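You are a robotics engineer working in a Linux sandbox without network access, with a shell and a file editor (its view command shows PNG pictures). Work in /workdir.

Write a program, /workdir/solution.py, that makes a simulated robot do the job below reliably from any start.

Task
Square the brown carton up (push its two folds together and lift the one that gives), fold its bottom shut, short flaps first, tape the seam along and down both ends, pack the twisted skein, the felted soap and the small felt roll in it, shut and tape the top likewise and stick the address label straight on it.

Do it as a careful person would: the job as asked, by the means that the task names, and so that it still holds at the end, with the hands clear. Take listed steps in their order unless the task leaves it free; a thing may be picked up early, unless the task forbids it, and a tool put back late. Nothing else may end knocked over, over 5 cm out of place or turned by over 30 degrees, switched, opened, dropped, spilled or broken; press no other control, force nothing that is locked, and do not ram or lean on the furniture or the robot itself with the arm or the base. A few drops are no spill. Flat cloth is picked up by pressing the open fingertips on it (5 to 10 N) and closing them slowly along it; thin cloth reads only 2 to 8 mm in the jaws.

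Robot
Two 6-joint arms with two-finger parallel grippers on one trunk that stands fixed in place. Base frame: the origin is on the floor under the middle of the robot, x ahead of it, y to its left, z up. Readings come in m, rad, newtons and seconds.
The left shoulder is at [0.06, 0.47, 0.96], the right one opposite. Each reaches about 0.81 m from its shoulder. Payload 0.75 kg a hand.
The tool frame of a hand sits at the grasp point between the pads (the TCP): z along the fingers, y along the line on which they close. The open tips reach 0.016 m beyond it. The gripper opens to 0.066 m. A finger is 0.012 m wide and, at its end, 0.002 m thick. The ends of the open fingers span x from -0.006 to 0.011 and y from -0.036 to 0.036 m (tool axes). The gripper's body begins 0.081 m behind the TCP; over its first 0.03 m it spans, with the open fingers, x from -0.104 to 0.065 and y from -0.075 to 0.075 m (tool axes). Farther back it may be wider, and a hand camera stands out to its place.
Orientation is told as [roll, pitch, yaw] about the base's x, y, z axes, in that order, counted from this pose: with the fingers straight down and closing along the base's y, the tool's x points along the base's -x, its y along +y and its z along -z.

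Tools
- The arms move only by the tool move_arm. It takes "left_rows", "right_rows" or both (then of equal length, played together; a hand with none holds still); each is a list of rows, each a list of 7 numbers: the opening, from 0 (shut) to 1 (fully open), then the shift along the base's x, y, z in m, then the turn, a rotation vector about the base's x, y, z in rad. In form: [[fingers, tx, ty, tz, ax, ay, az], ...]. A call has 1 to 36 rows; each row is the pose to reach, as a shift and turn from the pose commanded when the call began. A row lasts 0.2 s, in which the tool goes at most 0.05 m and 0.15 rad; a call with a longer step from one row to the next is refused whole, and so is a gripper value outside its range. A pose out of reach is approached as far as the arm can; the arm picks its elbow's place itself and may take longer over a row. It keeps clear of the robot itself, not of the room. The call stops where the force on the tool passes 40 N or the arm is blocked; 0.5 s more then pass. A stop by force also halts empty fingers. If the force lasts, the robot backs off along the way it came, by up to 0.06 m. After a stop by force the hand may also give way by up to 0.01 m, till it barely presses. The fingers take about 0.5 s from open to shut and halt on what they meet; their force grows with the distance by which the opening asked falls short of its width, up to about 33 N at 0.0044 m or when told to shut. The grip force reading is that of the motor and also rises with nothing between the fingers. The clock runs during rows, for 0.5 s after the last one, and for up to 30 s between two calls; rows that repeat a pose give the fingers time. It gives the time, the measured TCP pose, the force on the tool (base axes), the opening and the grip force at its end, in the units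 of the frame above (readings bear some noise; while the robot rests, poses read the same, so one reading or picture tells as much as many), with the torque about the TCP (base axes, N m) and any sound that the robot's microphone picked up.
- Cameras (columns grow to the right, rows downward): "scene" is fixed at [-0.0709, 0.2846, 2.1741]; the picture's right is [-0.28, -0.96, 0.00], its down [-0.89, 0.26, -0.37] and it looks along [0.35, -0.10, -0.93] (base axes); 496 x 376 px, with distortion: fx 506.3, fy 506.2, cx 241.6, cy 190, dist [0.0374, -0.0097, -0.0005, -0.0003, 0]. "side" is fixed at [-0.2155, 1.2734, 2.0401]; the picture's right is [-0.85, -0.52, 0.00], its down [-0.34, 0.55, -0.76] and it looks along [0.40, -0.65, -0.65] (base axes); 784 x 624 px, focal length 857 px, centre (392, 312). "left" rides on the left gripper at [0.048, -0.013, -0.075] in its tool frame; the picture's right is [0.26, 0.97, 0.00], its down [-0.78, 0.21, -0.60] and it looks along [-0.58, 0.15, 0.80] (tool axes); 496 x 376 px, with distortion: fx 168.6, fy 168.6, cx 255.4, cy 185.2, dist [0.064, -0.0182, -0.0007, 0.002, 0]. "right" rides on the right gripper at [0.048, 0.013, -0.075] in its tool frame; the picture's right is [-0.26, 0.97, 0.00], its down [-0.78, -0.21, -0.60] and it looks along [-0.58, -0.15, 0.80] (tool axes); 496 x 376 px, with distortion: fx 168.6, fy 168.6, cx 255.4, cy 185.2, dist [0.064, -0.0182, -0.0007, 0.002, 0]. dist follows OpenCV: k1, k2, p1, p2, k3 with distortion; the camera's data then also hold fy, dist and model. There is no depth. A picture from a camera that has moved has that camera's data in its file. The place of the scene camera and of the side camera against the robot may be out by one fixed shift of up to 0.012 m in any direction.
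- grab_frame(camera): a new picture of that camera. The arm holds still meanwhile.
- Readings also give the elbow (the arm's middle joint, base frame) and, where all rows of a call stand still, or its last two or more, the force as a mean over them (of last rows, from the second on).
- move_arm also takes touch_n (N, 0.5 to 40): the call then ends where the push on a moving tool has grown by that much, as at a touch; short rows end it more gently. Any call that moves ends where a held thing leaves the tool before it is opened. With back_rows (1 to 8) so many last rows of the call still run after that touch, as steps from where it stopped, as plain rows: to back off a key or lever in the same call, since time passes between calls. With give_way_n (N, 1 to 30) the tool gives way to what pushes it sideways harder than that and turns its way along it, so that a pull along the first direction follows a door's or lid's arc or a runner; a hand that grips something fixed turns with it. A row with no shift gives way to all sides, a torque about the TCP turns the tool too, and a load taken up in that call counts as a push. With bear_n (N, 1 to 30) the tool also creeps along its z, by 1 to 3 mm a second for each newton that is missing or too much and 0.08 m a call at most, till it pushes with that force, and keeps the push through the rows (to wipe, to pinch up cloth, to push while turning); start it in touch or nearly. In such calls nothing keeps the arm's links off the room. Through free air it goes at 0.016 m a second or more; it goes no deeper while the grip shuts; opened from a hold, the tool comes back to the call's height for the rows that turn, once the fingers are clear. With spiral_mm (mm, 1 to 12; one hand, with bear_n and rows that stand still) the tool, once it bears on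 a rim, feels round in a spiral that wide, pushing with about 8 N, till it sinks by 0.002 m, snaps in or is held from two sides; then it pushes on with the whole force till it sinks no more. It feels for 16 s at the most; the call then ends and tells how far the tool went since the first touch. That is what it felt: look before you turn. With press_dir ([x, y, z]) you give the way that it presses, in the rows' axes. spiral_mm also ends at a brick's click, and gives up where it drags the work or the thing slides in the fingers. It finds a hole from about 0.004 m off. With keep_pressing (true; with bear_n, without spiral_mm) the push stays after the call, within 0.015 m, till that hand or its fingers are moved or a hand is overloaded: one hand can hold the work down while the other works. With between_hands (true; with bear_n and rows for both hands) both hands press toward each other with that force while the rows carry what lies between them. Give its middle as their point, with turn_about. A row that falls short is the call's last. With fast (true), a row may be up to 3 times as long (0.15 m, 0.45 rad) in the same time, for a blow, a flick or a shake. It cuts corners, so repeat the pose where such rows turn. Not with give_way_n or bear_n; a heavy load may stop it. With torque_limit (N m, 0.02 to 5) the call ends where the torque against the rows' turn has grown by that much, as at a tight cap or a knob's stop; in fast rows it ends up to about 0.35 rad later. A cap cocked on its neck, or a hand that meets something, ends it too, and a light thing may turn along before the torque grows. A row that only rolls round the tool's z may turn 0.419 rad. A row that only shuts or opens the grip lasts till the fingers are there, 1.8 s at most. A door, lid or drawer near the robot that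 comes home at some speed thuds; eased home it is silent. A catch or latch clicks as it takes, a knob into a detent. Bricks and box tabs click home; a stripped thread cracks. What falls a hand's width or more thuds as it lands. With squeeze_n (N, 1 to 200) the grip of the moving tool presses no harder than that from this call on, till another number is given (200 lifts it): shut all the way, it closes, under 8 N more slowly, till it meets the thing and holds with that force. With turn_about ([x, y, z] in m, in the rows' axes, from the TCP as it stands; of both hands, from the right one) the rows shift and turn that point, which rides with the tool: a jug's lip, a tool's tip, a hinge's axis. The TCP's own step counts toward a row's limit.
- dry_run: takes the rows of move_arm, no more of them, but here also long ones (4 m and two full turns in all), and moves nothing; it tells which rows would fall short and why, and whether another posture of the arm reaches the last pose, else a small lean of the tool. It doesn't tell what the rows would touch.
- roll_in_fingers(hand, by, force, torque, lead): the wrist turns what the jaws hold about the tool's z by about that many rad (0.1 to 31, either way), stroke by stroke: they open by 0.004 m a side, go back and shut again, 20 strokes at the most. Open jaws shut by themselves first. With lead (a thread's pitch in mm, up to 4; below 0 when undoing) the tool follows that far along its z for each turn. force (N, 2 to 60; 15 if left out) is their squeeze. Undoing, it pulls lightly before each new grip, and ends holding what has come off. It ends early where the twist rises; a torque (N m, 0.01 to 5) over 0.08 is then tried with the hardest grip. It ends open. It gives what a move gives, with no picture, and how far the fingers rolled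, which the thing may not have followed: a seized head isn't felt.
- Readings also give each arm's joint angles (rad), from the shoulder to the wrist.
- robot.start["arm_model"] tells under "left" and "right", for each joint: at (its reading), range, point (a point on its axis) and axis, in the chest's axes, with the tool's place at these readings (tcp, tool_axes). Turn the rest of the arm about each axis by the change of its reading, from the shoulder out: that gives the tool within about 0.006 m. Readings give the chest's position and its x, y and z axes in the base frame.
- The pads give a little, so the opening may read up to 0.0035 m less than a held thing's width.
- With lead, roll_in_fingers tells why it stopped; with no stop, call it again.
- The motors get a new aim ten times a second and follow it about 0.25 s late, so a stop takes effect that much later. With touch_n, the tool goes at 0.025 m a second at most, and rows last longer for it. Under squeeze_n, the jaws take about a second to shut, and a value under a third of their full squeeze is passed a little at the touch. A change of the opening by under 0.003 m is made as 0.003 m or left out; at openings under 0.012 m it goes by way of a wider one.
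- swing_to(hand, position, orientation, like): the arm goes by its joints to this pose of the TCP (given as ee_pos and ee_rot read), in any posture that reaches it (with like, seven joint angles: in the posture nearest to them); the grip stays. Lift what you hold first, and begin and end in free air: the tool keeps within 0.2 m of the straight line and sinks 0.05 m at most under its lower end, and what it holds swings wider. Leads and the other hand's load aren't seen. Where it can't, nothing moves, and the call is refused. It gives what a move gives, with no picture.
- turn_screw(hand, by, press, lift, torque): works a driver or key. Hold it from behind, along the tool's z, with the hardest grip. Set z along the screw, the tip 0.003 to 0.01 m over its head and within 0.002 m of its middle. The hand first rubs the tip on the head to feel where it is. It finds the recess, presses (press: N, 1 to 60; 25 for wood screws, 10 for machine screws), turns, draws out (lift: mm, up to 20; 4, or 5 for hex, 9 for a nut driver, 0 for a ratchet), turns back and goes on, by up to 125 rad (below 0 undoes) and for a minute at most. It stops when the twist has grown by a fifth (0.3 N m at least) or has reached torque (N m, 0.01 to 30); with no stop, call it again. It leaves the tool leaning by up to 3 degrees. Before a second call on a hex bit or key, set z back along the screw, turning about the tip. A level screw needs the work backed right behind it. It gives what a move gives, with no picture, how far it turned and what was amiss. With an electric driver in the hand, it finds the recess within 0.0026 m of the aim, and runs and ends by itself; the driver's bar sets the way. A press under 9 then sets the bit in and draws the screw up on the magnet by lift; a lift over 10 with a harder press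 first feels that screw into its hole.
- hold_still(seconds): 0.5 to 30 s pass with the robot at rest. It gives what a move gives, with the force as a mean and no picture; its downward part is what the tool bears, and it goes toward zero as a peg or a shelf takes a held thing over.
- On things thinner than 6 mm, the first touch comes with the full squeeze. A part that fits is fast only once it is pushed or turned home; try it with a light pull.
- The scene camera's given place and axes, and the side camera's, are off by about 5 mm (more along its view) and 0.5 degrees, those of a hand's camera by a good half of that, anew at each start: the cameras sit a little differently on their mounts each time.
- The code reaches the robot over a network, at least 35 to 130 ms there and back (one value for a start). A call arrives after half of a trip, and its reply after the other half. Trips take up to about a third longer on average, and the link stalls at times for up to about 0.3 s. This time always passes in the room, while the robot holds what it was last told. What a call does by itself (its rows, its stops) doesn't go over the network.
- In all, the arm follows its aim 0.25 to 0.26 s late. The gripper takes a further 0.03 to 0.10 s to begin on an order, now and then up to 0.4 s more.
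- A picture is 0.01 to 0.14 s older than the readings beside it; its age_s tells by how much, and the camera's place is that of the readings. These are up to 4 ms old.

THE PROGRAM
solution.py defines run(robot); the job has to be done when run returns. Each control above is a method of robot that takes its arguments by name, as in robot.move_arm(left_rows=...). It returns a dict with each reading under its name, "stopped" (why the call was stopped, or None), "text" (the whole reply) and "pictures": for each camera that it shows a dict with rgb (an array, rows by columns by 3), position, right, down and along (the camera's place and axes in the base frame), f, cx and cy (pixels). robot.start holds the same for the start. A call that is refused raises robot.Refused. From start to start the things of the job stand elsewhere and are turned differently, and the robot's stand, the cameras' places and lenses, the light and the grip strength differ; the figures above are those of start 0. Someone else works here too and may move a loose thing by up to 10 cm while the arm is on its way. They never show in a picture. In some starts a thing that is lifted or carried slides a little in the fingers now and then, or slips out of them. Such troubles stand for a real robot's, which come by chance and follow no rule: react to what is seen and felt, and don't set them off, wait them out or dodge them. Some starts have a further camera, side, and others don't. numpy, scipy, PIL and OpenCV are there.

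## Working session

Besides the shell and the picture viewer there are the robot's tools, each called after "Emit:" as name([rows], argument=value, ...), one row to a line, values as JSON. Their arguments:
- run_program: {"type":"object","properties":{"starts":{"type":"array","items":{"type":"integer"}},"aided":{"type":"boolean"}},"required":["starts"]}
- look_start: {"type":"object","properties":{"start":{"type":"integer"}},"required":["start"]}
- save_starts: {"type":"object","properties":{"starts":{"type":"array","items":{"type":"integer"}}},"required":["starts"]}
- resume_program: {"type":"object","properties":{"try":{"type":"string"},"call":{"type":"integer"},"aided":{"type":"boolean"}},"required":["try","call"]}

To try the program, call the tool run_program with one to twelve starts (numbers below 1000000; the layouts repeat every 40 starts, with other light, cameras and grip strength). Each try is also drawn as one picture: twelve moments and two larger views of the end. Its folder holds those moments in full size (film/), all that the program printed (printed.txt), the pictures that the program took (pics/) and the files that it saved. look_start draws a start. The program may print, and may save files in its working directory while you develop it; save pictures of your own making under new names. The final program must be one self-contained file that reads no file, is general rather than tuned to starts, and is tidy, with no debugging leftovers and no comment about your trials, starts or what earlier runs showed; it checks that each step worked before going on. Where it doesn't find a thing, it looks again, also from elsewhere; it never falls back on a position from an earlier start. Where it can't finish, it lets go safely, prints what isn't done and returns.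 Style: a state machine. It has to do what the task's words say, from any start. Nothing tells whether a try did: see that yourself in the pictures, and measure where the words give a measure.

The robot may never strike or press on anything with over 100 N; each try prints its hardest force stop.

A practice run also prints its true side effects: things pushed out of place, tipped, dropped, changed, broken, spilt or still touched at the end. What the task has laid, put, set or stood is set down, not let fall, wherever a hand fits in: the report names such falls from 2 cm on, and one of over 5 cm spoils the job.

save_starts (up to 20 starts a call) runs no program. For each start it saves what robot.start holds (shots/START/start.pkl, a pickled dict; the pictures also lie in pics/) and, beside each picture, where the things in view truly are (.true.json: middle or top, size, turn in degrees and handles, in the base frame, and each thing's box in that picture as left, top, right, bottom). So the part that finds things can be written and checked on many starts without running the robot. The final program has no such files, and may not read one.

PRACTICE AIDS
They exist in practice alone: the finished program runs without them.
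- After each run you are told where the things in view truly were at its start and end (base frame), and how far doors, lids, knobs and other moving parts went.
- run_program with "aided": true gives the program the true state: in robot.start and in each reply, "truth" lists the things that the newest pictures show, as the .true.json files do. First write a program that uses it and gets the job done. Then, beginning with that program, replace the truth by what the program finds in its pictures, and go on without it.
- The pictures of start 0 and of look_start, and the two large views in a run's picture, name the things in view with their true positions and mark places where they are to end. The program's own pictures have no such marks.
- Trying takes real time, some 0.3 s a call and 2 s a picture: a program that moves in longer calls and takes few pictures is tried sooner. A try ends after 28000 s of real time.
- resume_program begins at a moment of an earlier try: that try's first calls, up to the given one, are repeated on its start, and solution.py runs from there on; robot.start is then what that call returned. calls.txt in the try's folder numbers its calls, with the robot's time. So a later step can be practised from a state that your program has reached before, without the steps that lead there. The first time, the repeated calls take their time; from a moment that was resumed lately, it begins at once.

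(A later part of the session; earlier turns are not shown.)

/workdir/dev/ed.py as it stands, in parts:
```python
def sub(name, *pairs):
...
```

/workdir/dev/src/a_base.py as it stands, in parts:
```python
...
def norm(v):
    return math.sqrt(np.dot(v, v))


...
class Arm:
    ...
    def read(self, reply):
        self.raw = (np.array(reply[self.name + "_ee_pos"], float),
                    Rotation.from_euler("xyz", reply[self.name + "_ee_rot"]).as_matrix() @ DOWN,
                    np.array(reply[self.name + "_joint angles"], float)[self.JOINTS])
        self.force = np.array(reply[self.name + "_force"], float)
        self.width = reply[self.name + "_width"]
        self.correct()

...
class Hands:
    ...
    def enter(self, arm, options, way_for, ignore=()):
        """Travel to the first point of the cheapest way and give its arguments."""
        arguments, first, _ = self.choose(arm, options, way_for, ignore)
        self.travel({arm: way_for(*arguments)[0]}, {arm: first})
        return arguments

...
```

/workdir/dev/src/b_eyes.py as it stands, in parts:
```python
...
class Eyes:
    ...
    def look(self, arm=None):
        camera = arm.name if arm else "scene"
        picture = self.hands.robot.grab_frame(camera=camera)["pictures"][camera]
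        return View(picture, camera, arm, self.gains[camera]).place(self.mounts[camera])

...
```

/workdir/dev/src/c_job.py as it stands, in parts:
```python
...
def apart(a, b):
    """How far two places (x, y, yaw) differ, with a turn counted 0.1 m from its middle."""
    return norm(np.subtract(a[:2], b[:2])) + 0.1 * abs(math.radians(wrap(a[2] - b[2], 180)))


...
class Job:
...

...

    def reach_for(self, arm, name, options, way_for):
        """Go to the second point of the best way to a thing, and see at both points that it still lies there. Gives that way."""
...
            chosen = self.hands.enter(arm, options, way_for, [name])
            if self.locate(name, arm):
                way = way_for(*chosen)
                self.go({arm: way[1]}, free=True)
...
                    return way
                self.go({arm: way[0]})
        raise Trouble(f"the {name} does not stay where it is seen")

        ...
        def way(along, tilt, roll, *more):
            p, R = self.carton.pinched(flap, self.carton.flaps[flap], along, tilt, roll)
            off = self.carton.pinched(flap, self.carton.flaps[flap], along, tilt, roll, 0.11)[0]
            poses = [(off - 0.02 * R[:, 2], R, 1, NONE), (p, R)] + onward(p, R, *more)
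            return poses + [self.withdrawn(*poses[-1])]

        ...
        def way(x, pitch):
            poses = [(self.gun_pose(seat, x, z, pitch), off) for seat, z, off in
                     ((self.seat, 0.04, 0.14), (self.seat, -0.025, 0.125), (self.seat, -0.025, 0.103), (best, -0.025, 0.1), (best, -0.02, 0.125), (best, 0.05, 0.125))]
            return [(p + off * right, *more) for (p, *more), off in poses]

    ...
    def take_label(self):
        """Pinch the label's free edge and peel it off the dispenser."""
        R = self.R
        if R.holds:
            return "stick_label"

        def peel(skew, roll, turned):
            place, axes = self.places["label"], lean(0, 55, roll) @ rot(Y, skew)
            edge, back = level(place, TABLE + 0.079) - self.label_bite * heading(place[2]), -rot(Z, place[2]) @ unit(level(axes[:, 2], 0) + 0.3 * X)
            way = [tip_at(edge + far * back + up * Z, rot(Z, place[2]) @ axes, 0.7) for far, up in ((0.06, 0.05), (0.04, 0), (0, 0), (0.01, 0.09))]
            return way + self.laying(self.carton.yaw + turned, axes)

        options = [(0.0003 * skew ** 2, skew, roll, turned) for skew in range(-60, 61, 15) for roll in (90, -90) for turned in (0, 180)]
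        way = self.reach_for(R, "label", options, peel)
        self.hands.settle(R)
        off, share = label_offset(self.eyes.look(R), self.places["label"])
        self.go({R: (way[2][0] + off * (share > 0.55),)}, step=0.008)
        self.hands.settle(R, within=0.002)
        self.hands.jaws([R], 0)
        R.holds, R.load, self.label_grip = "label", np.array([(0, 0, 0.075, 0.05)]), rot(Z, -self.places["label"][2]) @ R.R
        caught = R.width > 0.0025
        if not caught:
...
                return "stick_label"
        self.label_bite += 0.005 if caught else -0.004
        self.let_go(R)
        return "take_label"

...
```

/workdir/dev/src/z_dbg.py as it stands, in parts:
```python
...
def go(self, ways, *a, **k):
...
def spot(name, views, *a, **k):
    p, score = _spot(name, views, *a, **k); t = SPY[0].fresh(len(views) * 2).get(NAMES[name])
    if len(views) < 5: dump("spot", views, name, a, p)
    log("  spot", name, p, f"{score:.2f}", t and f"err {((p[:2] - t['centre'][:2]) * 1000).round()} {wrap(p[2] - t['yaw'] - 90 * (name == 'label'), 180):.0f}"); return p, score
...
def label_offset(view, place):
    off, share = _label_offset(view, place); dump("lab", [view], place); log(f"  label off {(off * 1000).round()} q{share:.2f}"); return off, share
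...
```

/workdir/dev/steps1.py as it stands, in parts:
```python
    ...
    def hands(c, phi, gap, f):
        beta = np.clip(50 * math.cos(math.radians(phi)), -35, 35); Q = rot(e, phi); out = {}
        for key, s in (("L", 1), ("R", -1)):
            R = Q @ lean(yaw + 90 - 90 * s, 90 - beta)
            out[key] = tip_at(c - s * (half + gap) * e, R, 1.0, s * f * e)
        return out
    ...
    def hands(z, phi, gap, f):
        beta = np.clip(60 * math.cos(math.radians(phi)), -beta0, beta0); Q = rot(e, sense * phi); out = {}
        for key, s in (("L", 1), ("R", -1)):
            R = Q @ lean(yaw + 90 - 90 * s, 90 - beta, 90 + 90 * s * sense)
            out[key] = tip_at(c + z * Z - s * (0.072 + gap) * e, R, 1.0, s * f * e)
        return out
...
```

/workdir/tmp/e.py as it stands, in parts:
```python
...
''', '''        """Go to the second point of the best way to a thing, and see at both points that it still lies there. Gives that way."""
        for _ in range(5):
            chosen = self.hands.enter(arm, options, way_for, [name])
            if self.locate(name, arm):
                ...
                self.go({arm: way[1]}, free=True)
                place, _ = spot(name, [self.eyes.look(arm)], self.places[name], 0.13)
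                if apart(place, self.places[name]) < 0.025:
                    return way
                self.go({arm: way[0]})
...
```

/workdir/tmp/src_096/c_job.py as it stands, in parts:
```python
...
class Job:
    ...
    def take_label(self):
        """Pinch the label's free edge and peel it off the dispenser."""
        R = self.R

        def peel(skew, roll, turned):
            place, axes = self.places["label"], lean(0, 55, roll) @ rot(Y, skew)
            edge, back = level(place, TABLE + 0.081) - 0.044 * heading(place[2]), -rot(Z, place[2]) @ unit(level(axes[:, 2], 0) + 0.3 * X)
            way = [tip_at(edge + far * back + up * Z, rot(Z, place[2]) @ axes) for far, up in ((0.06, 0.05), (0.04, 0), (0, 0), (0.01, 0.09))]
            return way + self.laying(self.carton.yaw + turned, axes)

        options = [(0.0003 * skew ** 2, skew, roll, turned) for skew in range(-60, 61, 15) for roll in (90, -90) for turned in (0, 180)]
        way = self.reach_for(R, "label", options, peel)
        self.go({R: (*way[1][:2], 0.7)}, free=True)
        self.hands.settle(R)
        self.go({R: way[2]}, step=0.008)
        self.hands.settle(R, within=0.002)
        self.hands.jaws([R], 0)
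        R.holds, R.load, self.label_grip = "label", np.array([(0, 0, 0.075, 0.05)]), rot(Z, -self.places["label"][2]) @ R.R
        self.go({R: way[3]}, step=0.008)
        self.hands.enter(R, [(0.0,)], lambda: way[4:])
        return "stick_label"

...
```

```bash
cd /workdir; tail -c +16001 dev/src/b_eyes.py; cat dev/mk.sh; cat dev/ed.py
```

```text
 walls lies and how far it reaches below that.
    POSES = {"lying": (rot(X, 90), 0.074, 0.1205), "bottom up": (np.eye(3), 0.1215, 0.1205),
             "on end": (rot(Y, -90), 0.109, 0.052), "upright": (np.eye(3), 0.052, 0.052)}

    def __init__(self, pose, x, y, yaw, shear=0.0):
        self.pose, self.numbers = pose, vec(x, y, yaw, shear, 0, 0, 0, 0)
        self.attitude, self.lift, self.foot = self.POSES[pose]

    def at(self, place):
        """The same carton in another place."""
        twin = Carton(self.pose, *place)
        twin.numbers[3:] = self.numbers[3:]
        return twin

    @property
    def middle(self):
        return level(self.numbers, TABLE + self.lift)

    @property
    def top(self):
        return self.middle + 0.053 * Z

    @property
    def yaw(self):
        return self.numbers[2]

    @property
    def flaps(self):
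        return self.numbers[4:]

    @staticmethod
    def creases(shear):
        """For each flap: the middle of its crease, half the crease's run, and the direction into the carton."""
        end, across = (LONG / 2 + 0.002) * X, (SHORT / 2 + 0.002) * heading(90 + shear)
        return [(k * middle + (HIGH / 2 - lower) * Z, k * run, k * inward) for k in (1, -1)
                for middle, run, inward, lower in ((end, across, -heading(shear), 0.004), (across, end, -Y, 0.0))]

    def crease(self, flap):
        """The middle of a crease, its direction, the direction into the carton and that of the flap when it stands."""
        axes, (middle, run, inward) = rot(Z, self.yaw) @ self.attitude, self.creases(self.numbers[3])[flap]
        return self.middle + axes @ middle, axes @ unit(run), axes @ inward, axes @ Z

    def on_flap(self, flap, angle, radius, off=0.0):
        """A point so far from the crease and so far off the outer face."""
        middle, _, inward, up = self.crease(flap)
        return middle + (radius * sin(angle) - off * cos(angle)) * inward + (radius * cos(angle) + off * sin(angle)) * up

    def pinched(self, flap, angle, along, tilt, roll, radius=0.05):
        """The pose of a hand with a flap between its fingers; they lean by tilt in its plane."""
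        _, run, inward, up = self.crease(flap)
        axes = np.column_stack([run, np.cross(up, run), up]) @ lean(0, tilt, roll)
        return self.on_flap(flap, angle, radius) + along * run, rot(np.cross(up, inward), angle) @ axes

    def shape(self, numbers, flaps=FLAPS, walls=True):
        """The edges of these flaps and of the walls."""
        lines, panels, creases = [], [], self.creases(numbers[3])
        for flap, (middle, run, inward) in enumerate(creases):
            angle, n = numbers[4 + flap], round(norm(run) / 0.008)
            out, half, foot = FLAP * (sin(angle) * inward + cos(angle) * Z), run - BOARD * unit(run), level(middle, -self.foot)
            panels += [(middle - half, 2 * half, out), (foot - run, 2 * run, middle - foot)]
            if flap in flaps:
                lines += [(middle + out - half, middle + out + half, n)]
                lines += [(middle + k * half + 0.15 * out, middle + k * half + out, 5) for k in (1, -1)]
            if walls:
                corner = foot + run * (-1) ** flap - 0.0012 * (inward + creases[(flap + 1) % 4][2])
                lines += [(foot - run - 0.0017 * inward, foot + run - 0.0017 * inward, n), (middle - half, middle + half, n // 2 + 2),
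                          (corner, level(corner, HIGH / 2), round((self.foot + HIGH / 2) / 0.013))]
        lift = self.lift * (cos(numbers[3]) if self.pose == "lying" else 1.0)
        return placed(moved(outline(lines, panels), lift * Z, self.attitude), *numbers[:3])

    def looks(self, numbers):
        """What gives its shape near these numbers: shut, it shows no flaps, for tape may hide the seam."""
        return functools.partial(self.shape, flaps=FLAPS if min(numbers[5], numbers[7]) < 75 else ())

    def blocks(self):
        return [(c + (a + b) / 2, np.column_stack([unit(a), unit(b), unit(np.cross(a, b))]), vec(norm(a), norm(b), BOARD) / 2)
                for c, a, b in self.shape(self.numbers)[2]]

    def flap_angle(self, numbers, flap, views):
        """The angle at which a flap meets most of the edges that the rest of the carton does not account for."""
        points, tangents, panels = self.shape(numbers, set(FLAPS) - {flap})
        angles = np.arange(-90, 91, 4.0) if flap % 2 else np.arange(-28, 121, 4.0)
        shapes = [self.shape(np.where(np.arange(8) == 4 + flap, angle, numbers), [flap], False) for angle in angles]
        scores = np.zeros(len(angles))
        for view in views:
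            away = norm(view.position - self.crease(flap)[0])
            spread, weight = int(np.clip(0.0035 * view.K[0, 0] / away, 1, 4)), np.interp(away, [0.12, 0.22, 1], [0.15, 1, 2])
            dashes = view.project(points[:, None] + tangents[:, None] * vec([-0.012], [0.012]))[view.sees(points, panels)]
            fresh = cv2.polylines(1 - view.robot, np.rint(dashes[dashes.min(axis=(1, 2)) > -900]).astype(np.int32), False, 0, 2 * spread + 2)
            foreign = (1 - view.robot) * (1 - view.mask("card"))
            for k, (edge, along, hiding) in enumerate(shapes):
                gain = (view.match(view.response(spread), edge, along) - 0.25) * view.at(fresh, view.project(edge)) * view.sees(edge, hiding)
                face = (edge + edge.mean(axis=0)) / 2
                loss = view.at(foreign, view.project(face))[view.sees(face, hiding)].sum()
                scores[k] += weight * (gain[:-10].sum() + gain[-10:].sum() / 2 - 0.25 * loss)
        if flap % 2 and numbers[8 - flap] > 75:
            scores[-1] = max(0.0, scores[-1])
        return angles[np.argmax(scores - np.minimum(0.04 * np.abs(angles - numbers[4 + flap]), 1.5))]

    def fit(self, views, span, flaps=()):
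        """Its numbers within a span of its place, with the angles of these flaps sought anew; and how well they show."""
        fits, body = [], moved(self.looks(self.numbers)(np.r_[0, 0, 0, self.numbers[3:]]), -TABLE * Z, np.eye(3))
        for peak in search(body, views, self.numbers[:3], span, 8 + 220 * span, 0.006 if span < 0.05 else 0.012) if span else [self.numbers[:3]]:
            numbers = refine(self.looks(self.numbers), np.r_[peak, self.numbers[3:]], (0.02, 0.02, 8, 15) + (1,) * 4, views, (0.012, 0.008))[0]
            if flaps and (Carton(self.pose, *numbers[:3]).tape_shown(views)[:7] > 0.3).sum() >= 4:
                numbers[4:] = 90
            else:
                for flap in flaps:
                    numbers[4 + flap] = self.flap_angle(numbers, flap, views)
            fits.append(refine(self.looks(numbers), numbers, (0.02, 0.02, 8, 10) + (8,) * 4, views, (0.008, 0.005, 0.003, 0.002), 0.0025))
        return max(fits, key=lambda fit: fit[1])

    def tape_shown(self, views):
        """Along the seam, then on the end walls: how much more orange the middle is than the card beside it."""
        end, axes = LONG / 2 + 0.004, rot(Z, self.yaw)
        spots = [(vec(x, 0, 0), Z) for x in np.linspace(-0.09, 0.09, 7)] + [(vec(k * end, 0, -z), k * X) for k in (1, -1) for z in (0.016, 0.03)]

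        def contrast(view, point, normal):
            pixels = view.project(self.top + (point + np.outer((-0.008, 0, 0.008, -0.055, -0.045, 0.045, 0.055), Y)) @ axes.T)
            clear, orange = view.clear(pixels), view.at(view.log, pixels) @ vec(1, 0, -1)
            if unit(view.position - self.top - axes @ point) @ axes @ normal < (0.15 if view.arm else 0.35) or not (clear[1] and clear[3:].any()):
                return -math.inf
            return np.median(orange[:3]) - np.median(orange[3:][clear[3:]])

        return np.array([max(contrast(view, *place) for view in views) for place in spots])


def find_carton(cartons, views, flaps, widest):
    """Of the poses that the carton may be in, the one that shows best: its numbers, how well they show, and that pose."""
    fits = []
    for span in (0.0, 0.03, widest):
        fits = [max(fits + [(*carton.fit(views, span, flaps), carton) for carton in cartons], key=lambda fit: fit[1])]
        if fits[0][1] > 0.8:
            break
    return fits[0]


HANDLE, ROLLER, HUB = vec(-0.05, -0.018, 0), vec(0.1415, -0.0505, 0), vec(0.04, 0.0085, 0)


def gun_seat(tilt, twist=0.0, roll=0.0, *slid):
    """The tape gun's origin and axes in the frame of the tool that holds it."""
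    axes = rot(Z, twist) @ lean(0, tilt, 180).T @ rot(X, roll)
    return -axes @ (HANDLE + (slid or NONE)), axes


def find_held_gun(view, p, R):
    """The tape gun's seat in the tool at p, R, and how well it shows."""
    def rim(radius, z, angles=range(0, 360, 8)):
        return [(HUB + z * Z + radius * heading(a - 4), HUB + z * Z + radius * heading(a + 4), 1) for a in angles]

    def seated(numbers):
        return moved(moved(shape, *gun_seat(*numbers)), p, R)

    shape = outline(rim(0.0364, 0.0235) + rim(0.053, 0.0235) + rim(0.053, -0.0238, range(140, 200, 6))
                    + [(vec(-0.144, y, 0.0136), vec(-0.022, y, 0.0136), 20) for y in (-0.0288, -0.0088)]
                    + [(vec(x, -0.025, 0.0136), vec(x, -0.013, 0.0136), 6) for x in (-0.1496, -0.0185)])
    view.robot[:] = 0
    guesses = [(tilt, twist, 0, slid, 0, 0) for tilt in range(10, 61, 3) for twist in range(-15, 16, 3) for slid in (-0.006, 0.002, 0.01)]
    points, tangents, _ = map(np.array, zip(*map(seated, guesses)))
    best = None, -1.0
    for k in np.argsort(-view.match(view.response(3), points, tangents).sum(axis=1))[:40]:
        fit = refine(seated, guesses[k], (8, 5, 2, 0.01, 0.003, 0.005), [view], (0.008, 0.005, 0.003, 0.002, 0.0015))
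        best = max(best, fit, key=lambda fit: fit[1])
        if best[1] > 0.785:
            break
    return gun_seat(*best[0]), best[1]


def matches(views):
    """Pairs of bearings to the same features: numbers of the two views and the bearing in each."""
    sift, matcher, features, rows = cv2.SIFT_create(nfeatures=1200, contrastThreshold=0.02), cv2.BFMatcher(), [], []
    for view in views:
        grey = cv2.resize(cv2.cvtColor(view.rgb, cv2.COLOR_RGB2GRAY), None, fx=2, fy=2, interpolation=cv2.INTER_CUBIC)
        spots, codes = sift.detectAndCompute(grey, cv2.resize(1 - view.robot, None, fx=2, fy=2))
        features.append((view.bearings(np.array([s.pt for s in spots]) / 2 - 0.25), codes) if len(spots) > 10 else None)
    for i, j in itertools.combinations(range(len(views)), 2):
        if features[i] is None or features[j] is None:
            continue
        pairs = [a for a, b in matcher.knnMatch(features[i][1], features[j][1], k=2) if a.distance < 0.7 * b.distance]
        a, b = features[i][0][[m.queryIdx for m in pairs]], features[j][0][[m.trainIdx for m in pairs]]
        good = np.abs(np.cross(a @ views[i].axes.T, b @ views[j].axes.T) @ unit(views[j].position - views[i].position)) < 0.12
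        if good.sum() >= 8:
            rows += [(i, j, *x, *y) for x, y in zip(a[good], b[good])][::1 + good.sum() // 50]
    return np.array(rows)


class Eyes:
    """Takes pictures and works out where the cameras and the hands truly are."""

    def __init__(self, hands):
        self.hands = hands
        self.mounts = {camera: np.zeros(6) for camera in ("left", "right", "scene")}
        self.gains = dict.fromkeys(self.mounts, 1.0)

    def look(self, arm=None):
        camera = arm.name if arm else "scene"
        picture = self.hands.robot.grab_frame(camera=camera)["pictures"][camera]
        return View(picture, camera, arm, self.gains[camera]).place(self.mounts[camera])

    def look_all(self):
        return [self.look(self.hands.L), self.look(self.hands.R), self.look()]

    def calibrate(self, views):
        """Fit joint offsets, camera mounts and the flat carton's place to features and edges; gives that place."""
        arms, pairs, flat = (self.hands.L, self.hands.R), matches(views), flat_carton()
        first, second = pairs[:, 0].astype(int), pairs[:, 1].astype(int)
        per_arm = [0.02] * 3 + [0.07] * 3 + [0.004] * 3 + [0.005] * 3 + [0.003] * 3
        spread = np.array(per_arm * 2 + [0.01] * 3 + [0.012] * 3 + [0.05, 0.05, 10])
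        base = np.zeros(len(spread))

        def apply(y):
            x = base + y * spread
            for arm, part in zip(arms, (x[:15], x[15:30])):
                arm.offset, arm.shift, self.mounts[arm.name] = part[:6], part[6:9], part[9:]
            self.mounts["scene"] = x[30:36]
            for view in views:
                view.place(self.mounts[view.camera])
            return x[36:]

        def residuals(y, scale, found=None):
            points = placed(flat, *apply(y))[0]
            places, axes = np.array([v.position for v in views]), np.array([v.axes for v in views])
            a, b = np.einsum("nij,nj->ni", axes[first], pairs[:, 2:5]), np.einsum("nij,nj->ni", axes[second], pairs[:, 5:])
            na, nb = np.cross(places[second] - places[first], a), np.cross(places[second] - places[first], b)
            parts = [soften((na * b).sum(axis=1) / np.sqrt((na ** 2 + nb ** 2).sum(axis=1)) / 0.003, scale), 2 * y]
            if found:
                gaps = [v.gaps(points[which], planes) for v, (which, planes, _) in zip(views, found)]
                return np.concatenate(parts + [soften(np.concatenate(gaps), scale)])
            drift = [np.mean([v.position - v.given[0] for v in views if v.arm is arm], axis=0) / 0.002 for arm in arms]
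            return np.concatenate(parts + drift)

        y = np.zeros(len(spread))
        for scale in (10, 3, 1.5):
            y = least_squares(residuals, y, args=(scale,), max_nfev=8).x
        apply(y)
        base[36:], share = find_flat(views, (0.44, 0.12, -90), 0.24, 48)
        for window in (0.01, 0.006, 0.003, 0.002):
            shape = placed(flat, *apply(y))
            found = [view.edges(shape, window * (1.5 if view.arm is None else 1)) for view in views]
            y = least_squares(residuals, y, args=(1.5, found), max_nfev=5).x
        place = apply(y)
        for arm in arms:
            arm.correct()
            arm.adopt()
        self.balance(views, place)
        return place, share

    def balance(self, views, place):
        """Even out each camera's brightness and colour cast on the flat carton."""
        face = outline([(vec(-0.1, y, 0.008), vec(0.24, y, 0.008), 16) for y in (-0.09, -0.03, 0.03, 0.09)])
        points, seen = placed(face, *place)[0], {camera: [np.zeros((0, 3))] for camera in self.gains}
        for view in views:
            pixels = view.project(points)
            seen[view.camera].append(view.at(view.rgb, pixels)[view.clear(pixels)])
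        for camera, colours in seen.items():
            if sum(map(len, colours)) > 10:
                self.gains[camera] = CARD / np.median(np.vstack(colours), axis=0)
        for view in views:
            view.gain = self.gains[view.camera]


def table_front(views):
    """The x of the table's front edge."""
    xs = np.arange(0.16, 0.45, 0.003)
    points = np.array([[(x, y, TABLE) for y in np.arange(-0.4, 0.5, 0.015)] for x in xs])
    return xs[np.argmax(sum(view.match(view.response(1), points, Y).sum(axis=1) for view in views))]
#!/bin/bash
# usage: mk.sh '{"stop":"state"}' [extra.py]  builds the debug program;  mk.sh final   builds the plain one
cd /workdir/dev/src
if [ "$1" = final ]; then cat a_base.py b_eyes.py c_job.py d_run.py > /workdir/solution.py
else echo "$1" > /workdir/tmp/cfg.json; cat a_base.py b_eyes.py c_job.py d_run.py z_dbg.py $2 > /workdir/solution.py; fi
python3 -m py_compile /workdir/solution.py
def sub(name, *pairs):
    path = "/workdir/dev/src/" + {"a": "a_base.py", "b": "b_eyes.py", "c": "c_job.py", "d": "d_run.py", "z": "z_dbg.py"}[name]
    s = open(path).read()
    for a, b in zip(pairs[::2], pairs[1::2]):
        if "…" in a:
            x, y = a.split("…"); assert s.count(x) == 1, (s.count(x), x); i = s.index(x); j = s.index(y, i + len(x)) + len(y); s = s[:i] + b + s[j:]
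        else:
            assert s.count(a) == 1, (s.count(a), a); s = s.replace(a, b)
    open(path, "w").write(s)
```

```bash
cd /workdir; python3 - <<'E'
exec(open('dev/ed.py').read())
sub("c",
'''        for _ in range(5):
            chosen = self.hands.enter(arm, options, way_for, [name])''',
'''        for attempt in range(5):
            chosen = self.hands.enter(arm, options, way_for, [name])''',
'''                place, _ = spot(name, [self.eyes.look(arm)], self.places[name], 0.13)
                if apart(place, self.places[name]) < 0.025:
                    return way''',
'''                if attempt > 1 or self.lies_before(arm, name):
                    return way''',
'''    def reach_for(self, arm, name, options, way_for):''',
'''    def lies_before(self, arm, name):
        """Whether a hand that is close to a thing sees it in its place."""
        view, place = self.eyes.look(arm), self.places[name]
        if name == "label":
            off, share = label_offset(view, place)
            return share > 0.66 and norm(off) < 0.015
        return apart(spot(name, [view], place, 0.13)[0], place) < 0.025

    def reach_for(self, arm, name, options, way_for):''',
'''            self.go({R: way[3]}, step=0.008)
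            off, share = label_offset(self.eyes.look(R), self.places["label"])
            if R.width > 0.00015 or share < 0.68 or norm(off) > 0.015:''',
'''            self.go({R: way[3][:2]}, step=0.008)
            if R.width > 0.00015 or not self.lies_before(R, "label"):''')
E
cat dev/src/z_dbg.py; grep -n "@" runs/130_start23/printed.txt | tail -3 | cut -c1-900
```

```text
# ---------------------------------------------------------------- development aids
import pickle, time, os, glob, traceback, json
np.set_printoptions(precision=3, suppress=True, linewidth=200)
CFG = json.load(open("/workdir/tmp/cfg.json"))
LOG = open("log.txt", "w")
def log(*a):
    print(*a, file=LOG, flush=True)
SAID = collections.Counter()
def say(*a):
    kind = str(a[0]).split()[0]; SAID[kind] += 1
    if SAID[kind] <= CFG.get("lines", 3) or kind == "File": print(*a)
    log(*a)
class Spy:
    Refused = Exception
    def __init__(self, robot):
        self.robot, self.start, self.n, self.truth, self.last, self.Refused = robot, robot.start, 0, {}, robot.start, robot.Refused
    def move_arm(self, **k):
        self.n += 1; self.last = self.robot.move_arm(**k); r = self.last["stopped"]
        with open("forces.txt", "a") as f: print(self.n, *(v for s in ("left", "right") for key in ("_joint angles", "_force", "_wrist_torque") for v in self.last[s + key]), file=f)
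        if r and "limit" in r: log("  TEXT", self.last["text"][:400].replace("\n", " | "))
        if r: (log if "as much as was asked" in r or "left the tool" in r and not (JOB[0].R.holds or "left hand" in r) else say)(f"  STOP {self.n}", r[8:90])
        for line in self.last["text"].split("\n"):
            if "out of reach" in line: log("  FAR", line[:10], line[58:260])
        return self.last
    def swing_to(self, **k):
        self.n += 1; self.last = self.robot.swing_to(**k); log(f" [{self.n} flip {k['hand']}]", self.last["stopped"]); return self.last
    def grab_frame(self, **k):
        self.n += 1; r = self.robot.grab_frame(**k)
        self.truth.update({t["name"]: {**t, "n": self.n} for t in r.get("truth", [])}); return r
    def __getstate__(self):
        return {k: v for k, v in self.__dict__.items() if k in ("n", "truth")}
    def fresh(self, age=3):
        return {k: t for k, t in self.truth.items() if t["n"] > self.n - age}
_row = Arm.row
def row(self, p, R, gain):
    miss = self.ik(p, R)[1]
    if miss > 0.002:
        self.missed = max(getattr(self, "missed", 0), miss)
    return _row(self, p, R, gain)
Arm.row = row
_go = Hands.go
SHORTS = {"left bottom flap": "lb", "right bottom flap": "rb", "front bottom flap": "fb", "back bottom flap": "bb", "left top flap": "lt", "right top flap": "rt", "front top flap": "ft", "back top flap": "bt", "left wall": "W", "right wall": "W", "back wall": "Wb"}
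def peek(hands, cams=None):
    spy = hands.robot; cams = cams or CFG.get("cams", ["scene"]); n0 = spy.n
    for c in cams: spy.grab_frame(camera=c)
    T = spy.fresh(len(cams)); c = T.get("brown carton"); spy.n = n0
    for t in T.values(): t["n"] = n0 - 10
    A = {SHORTS[k[13:]]: round(t["now"], 1) for k, t in T.items() if k[13:] in SHORTS}
    out = " ".join(f"{k}{v}" for k, v in sorted(A.items()) if v) + (f" c {c['centre']} {c['yaw']:.0f} t{c.get('tilt')}" if c else "")
    for name in CFG.get("things", []):
        t = T.get(NAMES[name]); out += f" {name} {t['centre']} {t['yaw']:.0f} t{t.get('tilt')}" if t else ""
    t, job = T.get("teal tape gun"), JOB[0]
    if t and c and hands.R.holds == "gun" and job.seat:
        G = hands.R.R @ job.seat[1]; a, b = unit(G @ vec(-0.093, -0.018, 0)), unit(np.subtract(t["handles"][0], t["centre"]))
        G = turn(np.cross(a, b)) @ G; r = t["centre"] + G @ ROLLER; mid, yaw = true_middle(T, job.carton); e = heading(yaw)
        out += f" ROLLER {(1000 * vec((r - mid) @ e, (r - mid) @ heading(yaw + 90), r[2] - job.carton.top[2])).round()} psi {wrap(math.degrees(math.atan2(G[2, 0], -G[:, 0] @ e)) + 180) - 180:.0f} err {((hands.R.p + hands.R.R @ job.roller - r) * 1000).round()} axis {np.degrees(G[:, 2] @ e):.1f} {np.degrees(G[2, 2]):.1f}"
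    log("      ", out); return T
JOB = [None]
def true_middle(T, carton):
    c, e = np.array(T["brown carton"]["centre"]), heading(T["brown carton"]["yaw"])
    n = np.cross(Z, e); n *= np.sign(n @ (carton.middle - c))
    return c + 0.072 * n, carton.yaw + wrap(T["brown carton"]["yaw"] - carton.yaw, 180)
def go(self, ways, *a, **k):
    import sys
    f = sys._getframe(1); where = f"{f.f_code.co_name}:{f.f_lineno}"
    if f.f_code.co_name in CFG.get("peek", []):
        ways = {x: [w] if isinstance(w, tuple) else list(w) for x, w in ways.items()}; n = max(map(len, ways.values())); m = CFG.get("every", 1)
        for i in range(0, n, m):
            go1(self, {x: w[min(i, len(w) - 1):i + m] for x, w in ways.items()}, where, *a, **{**k, "free": k.get("free") and i + m >= n}); peek(self)
    else:
        go1(self, ways, where, *a, **k)
def go1(self, ways, where, *a, **k):
    n = len(self.heard)
    r = None
    try:
        _go(self, ways, *a, **k)
    except Stopped as ex:
        r = ex
    log(f" [{self.robot.n} {self.robot.last['time_s']:.0f}s {where}]", *(f"{x.name[0]} {x.tip} e{((x.p - x.aim[0]) * 1000).round().astype(int)} r{np.degrees(norm(rotvec(x.R @ x.aim[1].T))):.0f} F{x.force.round().astype(int)} w{x.width}" + (f" T{norm(self.robot.last['right_wrist_torque']):.2f} g{self.robot.last['right_gripper_force']:.0f}" if x.holds == "gun" else "") for x in ways))
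    for x in ways:
        if getattr(x, "missed", 0):
            (say if x.missed > 0.008 else log)(f"  REACH {where} {x.name} short {x.missed:.3f} to {x.aim[0]} q {x.aim_q.round(2)}"); x.missed = 0.0
        if norm(x.q - x.aim_q) > 0.5:
            say(f"  OFF {self.robot.n} {where} {x.name} q {x.q.round(2)} aim {x.aim_q.round(2)}")
    if self.heard[n:]:
        log("   heard", self.heard[n:][:200])
    if r:
        log("  ^ raised in", where); raise r
Hands.go = go
_choose = Hands.choose
def choose(self, arm, *a, **k):
    r = _choose(self, arm, *a, **k); (say if r[2] > 3.5 else log)(f"  choose {arm.name}", [round(float(v), 3) for v in r[0]], r[1].round(1), f"{r[2]:.2f}"); return r
Hands.choose = choose
SPY = [None]
def dump(tag, views, *more):
    pickle.dump(([(v.rgb, v.camera, v.position, v.axes, v.K, v.dist, v.gain) for v in views], SPY[0].fresh(len(views)), *more), open(f"{tag}{SPY[0].n:03d}.pkl", "wb"))
def carton_error(c, numbers, T):
    k = Carton(c.pose, 0, 0, 0); k.numbers = numbers; out = []
    for f in range(4):
        m = k.crease(f)[0]
        t = min((t for n, t in T.items() if n.endswith("flap")), key=lambda t: norm(m - t["pivot"]), default=None)
        out.append("?" if not t or norm(m - t["pivot"]) > 0.045 else f"{'{:.0f},{:.0f},{:.0f}'.format(*((m - t['pivot']) * 1000))}@{numbers[4 + f]:.0f}/{t['now']:.0f}")
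    return " ".join(out)
_fit = Carton.fit
def fit(self, views, span, doubt=()):
    t0 = time.process_time(); numbers, share = _fit(self, views, span, doubt)
    if self.pose == "lying": dump("fit", views, self.pose, self.numbers.copy(), span, doubt, numbers)
    log(f"  fit {SPY[0].n} {self.pose} {numbers[0]:.3f} {numbers[1]:.3f} {numbers[2]:.0f} sh{numbers[3]:.0f} q{share:.2f}", carton_error(self, numbers, SPY[0].fresh()), f"{time.process_time() - t0:.0f}s")
    return numbers, share
Carton.fit = fit
_find_carton = find_carton
def find_carton(cartons, views, flaps, widest):
    numbers, share, c = _find_carton(cartons, views, flaps, widest); e = carton_error(c, numbers, SPY[0].fresh())
    dump("fit", views, c.pose, c.numbers.copy(), widest, flaps, numbers)
    bad = share < 0.72 or SPY[0].truth and ("?" in e or any(max(map(abs, v[:3])) > 14 or abs(v[3] - v[4]) > 14 and min(v[3:]) < 82 for v in (list(map(float, re.split("[,@/]", w))) for w in e.split())))
    (say if CFG.get("fits") or bad else log)(f"  FIT {SPY[0].n} {c.pose[:3]} {numbers[0]:.3f} {numbers[1]:.3f} {numbers[2]:.0f} sh{numbers[3]:.0f} q{share:.2f}", e if SPY[0].truth else numbers[4:].round())
    return numbers, share, c
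_find_flat = find_flat
def find_flat(views, *a):
    p, share = _find_flat(views, *a); t = SPY[0].fresh(len(views)).get("brown carton")
    log("  flat", p, f"{share:.2f}", t and (t["centre"], t["yaw"])); return p, share
NAMES = dict(skein='twisted skein', roll='small felt roll', soap='felted soap', gun='teal tape gun', label='address label')
_spot = spot
_tape_shown = Carton.tape_shown
def tape_shown(self, views):
    import sys
    if sys._getframe(1).f_code.co_name == "fit": return _tape_shown(self, views)
    r = _tape_shown(self, views); dump("tape", views, self.pose, self.numbers); (log if r.min() > 0.25 else say)("  tape", r.round(2)); return r
Carton.tape_shown = tape_shown
_init = Trouble.__init__
def init(self, *a):
    _init(self, *a); log("  TROUBLE", *a)
Trouble.__init__ = init
_watch = Job.watch
def watch(self, *a, **k):
    _watch(self, *a, **k); c = self.carton
    if len(a) < 2: log("  tips", *(((x.tip - c.top) @ rot(Z, c.yaw) * 1000).round() for x in (self.L, self.R) if x not in a))
Job.watch = watch
def spot(name, views, *a, **k):
    p, score = _spot(name, views, *a, **k); t = SPY[0].fresh(len(views) * 2).get(NAMES[name])
    if len(views) < 5: dump("spot", views, name, a, p)
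    log("  spot", name, p, f"{score:.2f}", t and f"err {((p[:2] - t['centre'][:2]) * 1000).round()} {wrap(p[2] - t['yaw'] - 90 * (name == 'label'), 180):.0f}"); return p, score
_label_offset = label_offset
def label_offset(view, place):
    off, share = _label_offset(view, place); dump("lab", [view], place); log(f"  label off {(off * 1000).round()} q{share:.2f}"); return off, share
_held = find_held_gun
def find_held_gun(view, p, R):
    seat, share = _held(view, p, R); (share < 0.7) and dump("held", [view], p, R, seat)
    log(f"  held {np.degrees(np.arcsin(seat[1][2, 0])):.0f}/{np.degrees(np.arctan2(seat[1][1, 0], seat[1][0, 0])):.0f} roller {(seat[0] + seat[1] @ ROLLER)} q{share:.2f}"); return seat, share
def key(r):
    return np.r_[r["left_ee_pos"], r["right_ee_pos"], r["left_ee_rot"], r["right_ee_rot"], r["time_s"] * 0.002]
def run(robot):
    spy = SPY[0] = Spy(robot); job, state = Job(spy), "survey"; JOB[0] = job
    if robot.start["time_s"] > 1:
        f = min(sorted(glob.glob("/workdir/runs/*/state*.key"), reverse=True), key=lambda f: round(norm(np.loadtxt(f) - key(robot.start)), 3))
        state, old = unpack(open(f[:-3] + "pkl", "rb").read()); print("resumed", f[14:], state, f"{norm(np.loadtxt(f) - key(robot.start)):.3f}")
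        if norm(np.loadtxt(f) - key(robot.start)) > 0.05: return
        state = CFG.get("as", {}).get(state, state)
        spy.n, spy.truth = old.hands.robot.n, old.hands.robot.truth; old.hands.robot = spy
        for k, v in old.homes.items():
            if not isinstance(v, tuple): old.homes[k] = v, [w[:2] for w in (old.R if k == "gun" else old.L).way_back]
        if "taped" not in old.__dict__: old.taped = set(CFG.get("taped", []))
        old.label_bite = CFG.get("bite", 0.03); old.go = old.hands.go; old.hands.heard = ''; job.__dict__.update(old.__dict__)
    trail, seen = [], {}
    try:
        while state != "done":
            open(f"state{spy.n:03d}.pkl", "wb").write(pack((state, job))); np.savetxt(f"state{spy.n:03d}.key", key(spy.last))
            log("==", state, spy.n); trail.append(f"{state.replace('fold_', '')}@{spy.n}"); seen[state] = seen.get(state, 0) + 1
            if not hasattr(job, state) or seen[state] > CFG.get('max', 5) or state == CFG.get("stop") and seen[state] >= CFG.get("nth", 1) and len(trail) > 1:
                break
            state = job.step(state)
    except Exception:
        say("".join(traceback.format_exc().splitlines(True)[-4:]))
    print(" ".join(trail), "->", state)
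import io
CLASSES = dict(Job=Job, Hands=Hands, Arm=Arm, Eyes=Eyes, Carton=Carton, Spy=Spy)
def pack(x):
    class P(pickle.Pickler):
        def persistent_id(self, o):
            return o.__name__ if isinstance(o, type) and o in CLASSES.values() else None
    go_, x[1].go = x[1].go, None
    b = io.BytesIO(); P(b).dump(x); x[1].go = go_; return b.getvalue()
def unpack(b):
    class U(pickle.Unpickler):
        def persistent_load(self, i):
            return CLASSES[i]
    return U(io.BytesIO(b)).load()
_roll_tape = Job.roll_tape
def roll_tape(self, *st):
    n = _roll_tape(self, *st); log(f" rips{n}"); return n
Job.roll_tape = roll_tape
4:inspect@416 short@420 crease_far@429 near@442 right@465 left@471 take_gun@478 right_gun@489 tape@494 put_gun@531 check_tape@537 take_label@549 stick_label@571 take_label@593 stick_label@608 take_label@630 stick_label@646 take_label@668 take_label@685 take_label@696 -> take_label
```

```bash
cd /workdir; dev/mk.sh '{"max":7,"lines":2}'
```

```text
(no output)
```

Emit:
resume_program(try="130_start23", call=549, aided=true)

```text
start 23: the program ran to its end; ended at 1053 s after 54 calls; force stops 0; side effects: none; picture: runs/131_start23/film.png
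truly, at the start (base frame, m): brown carton middle [0.439, 0.115, 0.742], turned -77.0 degrees; twisted skein middle [0.375, 0.399, 0.758], turned 94.0 degrees; brown carton inside top [0.396, 0.105, 0.813], turned -77.0 degrees; felted soap middle [0.469, 0.366, 0.756], turned -149.0 degrees; small felt roll middle [0.586, 0.308, 0.759], turned -95.0 degrees; address label middle [0.649, -0.476, 0.815], turned -80.0 degrees; brown carton back bottom flap middle [0.388, -0.041, 0.751], turned to 0.0 degrees (shut 90.0, open 0.0); brown carton left wall middle [0.431, 0.149, 0.748], turned to 2.0 degrees (shut 90.0, open 0.0); brown carton left top flap middle [0.511, 0.168, 0.748], turned to 0.0 degrees (shut 90.0, open 0.0); brown carton left bottom flap middle [0.351, 0.13, 0.748], turned to 0.0 degrees (shut 90.0, open 0.0); brown carton front bottom flap middle [0.355, 0.095, 0.742], turned to 0.0 degrees (shut 90.0, open 0.0); brown carton back wall middle [0.472, -0.021, 0.751], turned to 178.0 degrees (shut 90.0, open 0.0); brown carton front top flap middle [0.523, 0.135, 0.742], turned to 0.0 degrees (shut 90.0, open 0.0); leaflet middle [0.734, 0.27, 0.887], turned -90.0 degrees; brown carton back top flap middle [0.556, -0.001, 0.751], turned to 0.0 degrees (shut 90.0, open 0.0); teal tape gun middle [0.554, -0.25, 0.769], turned 31.0 degrees
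truly, at the end (base frame, m): brown carton middle [0.39, -0.063, 0.792], turned 154.0 degrees; address label middle [0.408, -0.022, 0.845], turned 63.0 degrees; brown carton front top flap middle [0.405, -0.031, 0.843], turned to 90.3 degrees (shut 90.0, open 0.0); brown carton right top flap middle [0.354, 0.035, 0.839], turned to 90.0 degrees (shut 90.0, open 0.0); brown carton back top flap middle [0.43, 0.037, 0.843], turned to 90.3 degrees (shut 90.0, open 0.0); brown carton left top flap middle [0.481, -0.029, 0.837], turned to 93.7 degrees (shut 90.0, open 0.0); brown carton back wall middle [0.446, 0.069, 0.792], turned to 92.8 degrees (shut 90.0, open 0.0); brown carton right wall middle [0.321, 0.049, 0.792], turned to 87.2 degrees (shut 90.0, open 0.0); brown carton left wall middle [0.514, -0.043, 0.792], turned to 87.2 degrees (shut 90.0, open 0.0); brown carton back bottom flap middle [0.43, 0.037, 0.742], turned to 90.0 degrees (shut 90.0, open 0.0); teal tape gun middle [0.562, -0.257, 0.769], turned 41.0 degrees; leaflet middle [0.734, 0.27, 0.887], turned -90.0 degrees
truly, parts that move: brown carton back bottom flap turns from 90 (shut) to 0 (open) degrees: 0 at the start, 0 to 90 on the way, 90 at the end; brown carton left wall turns from 90 (shut) to 0 (open) degrees: 2 at the start, 2 to 87.3 on the way, 87.2 at the end; brown carton left top flap turns from 90 (shut) to 0 (open) degrees: 0 at the start, 0 to 172 on the way, 93.7 at the end; brown carton left bottom flap turns from 90 (shut) to 0 (open) degrees: 0 at the start, 0 to 89.7 on the way, 89.7 at the end; brown carton front bottom flap turns from 90 (shut) to 0 (open) degrees: 0 at the start, 0 to 90 on the way, 90 at the end; brown carton back wall turns from 90 (shut) to 0 (open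) degrees: 178 at the start, 92.7 to 178 on the way, 92.8 at the end; brown carton front top flap turns from 90 (shut) to 0 (open) degrees: 0 at the start, -8.3 to 90.4 on the way, 90.3 at the end; brown carton back top flap turns from 90 (shut) to 0 (open) degrees: 0 at the start, -6.3 to 90.4 on the way, 90.3 at the end
resumed 130_start23/state549.key take_label 0.003
take_label@549 stick_label@565 press_label@590 -> done
```

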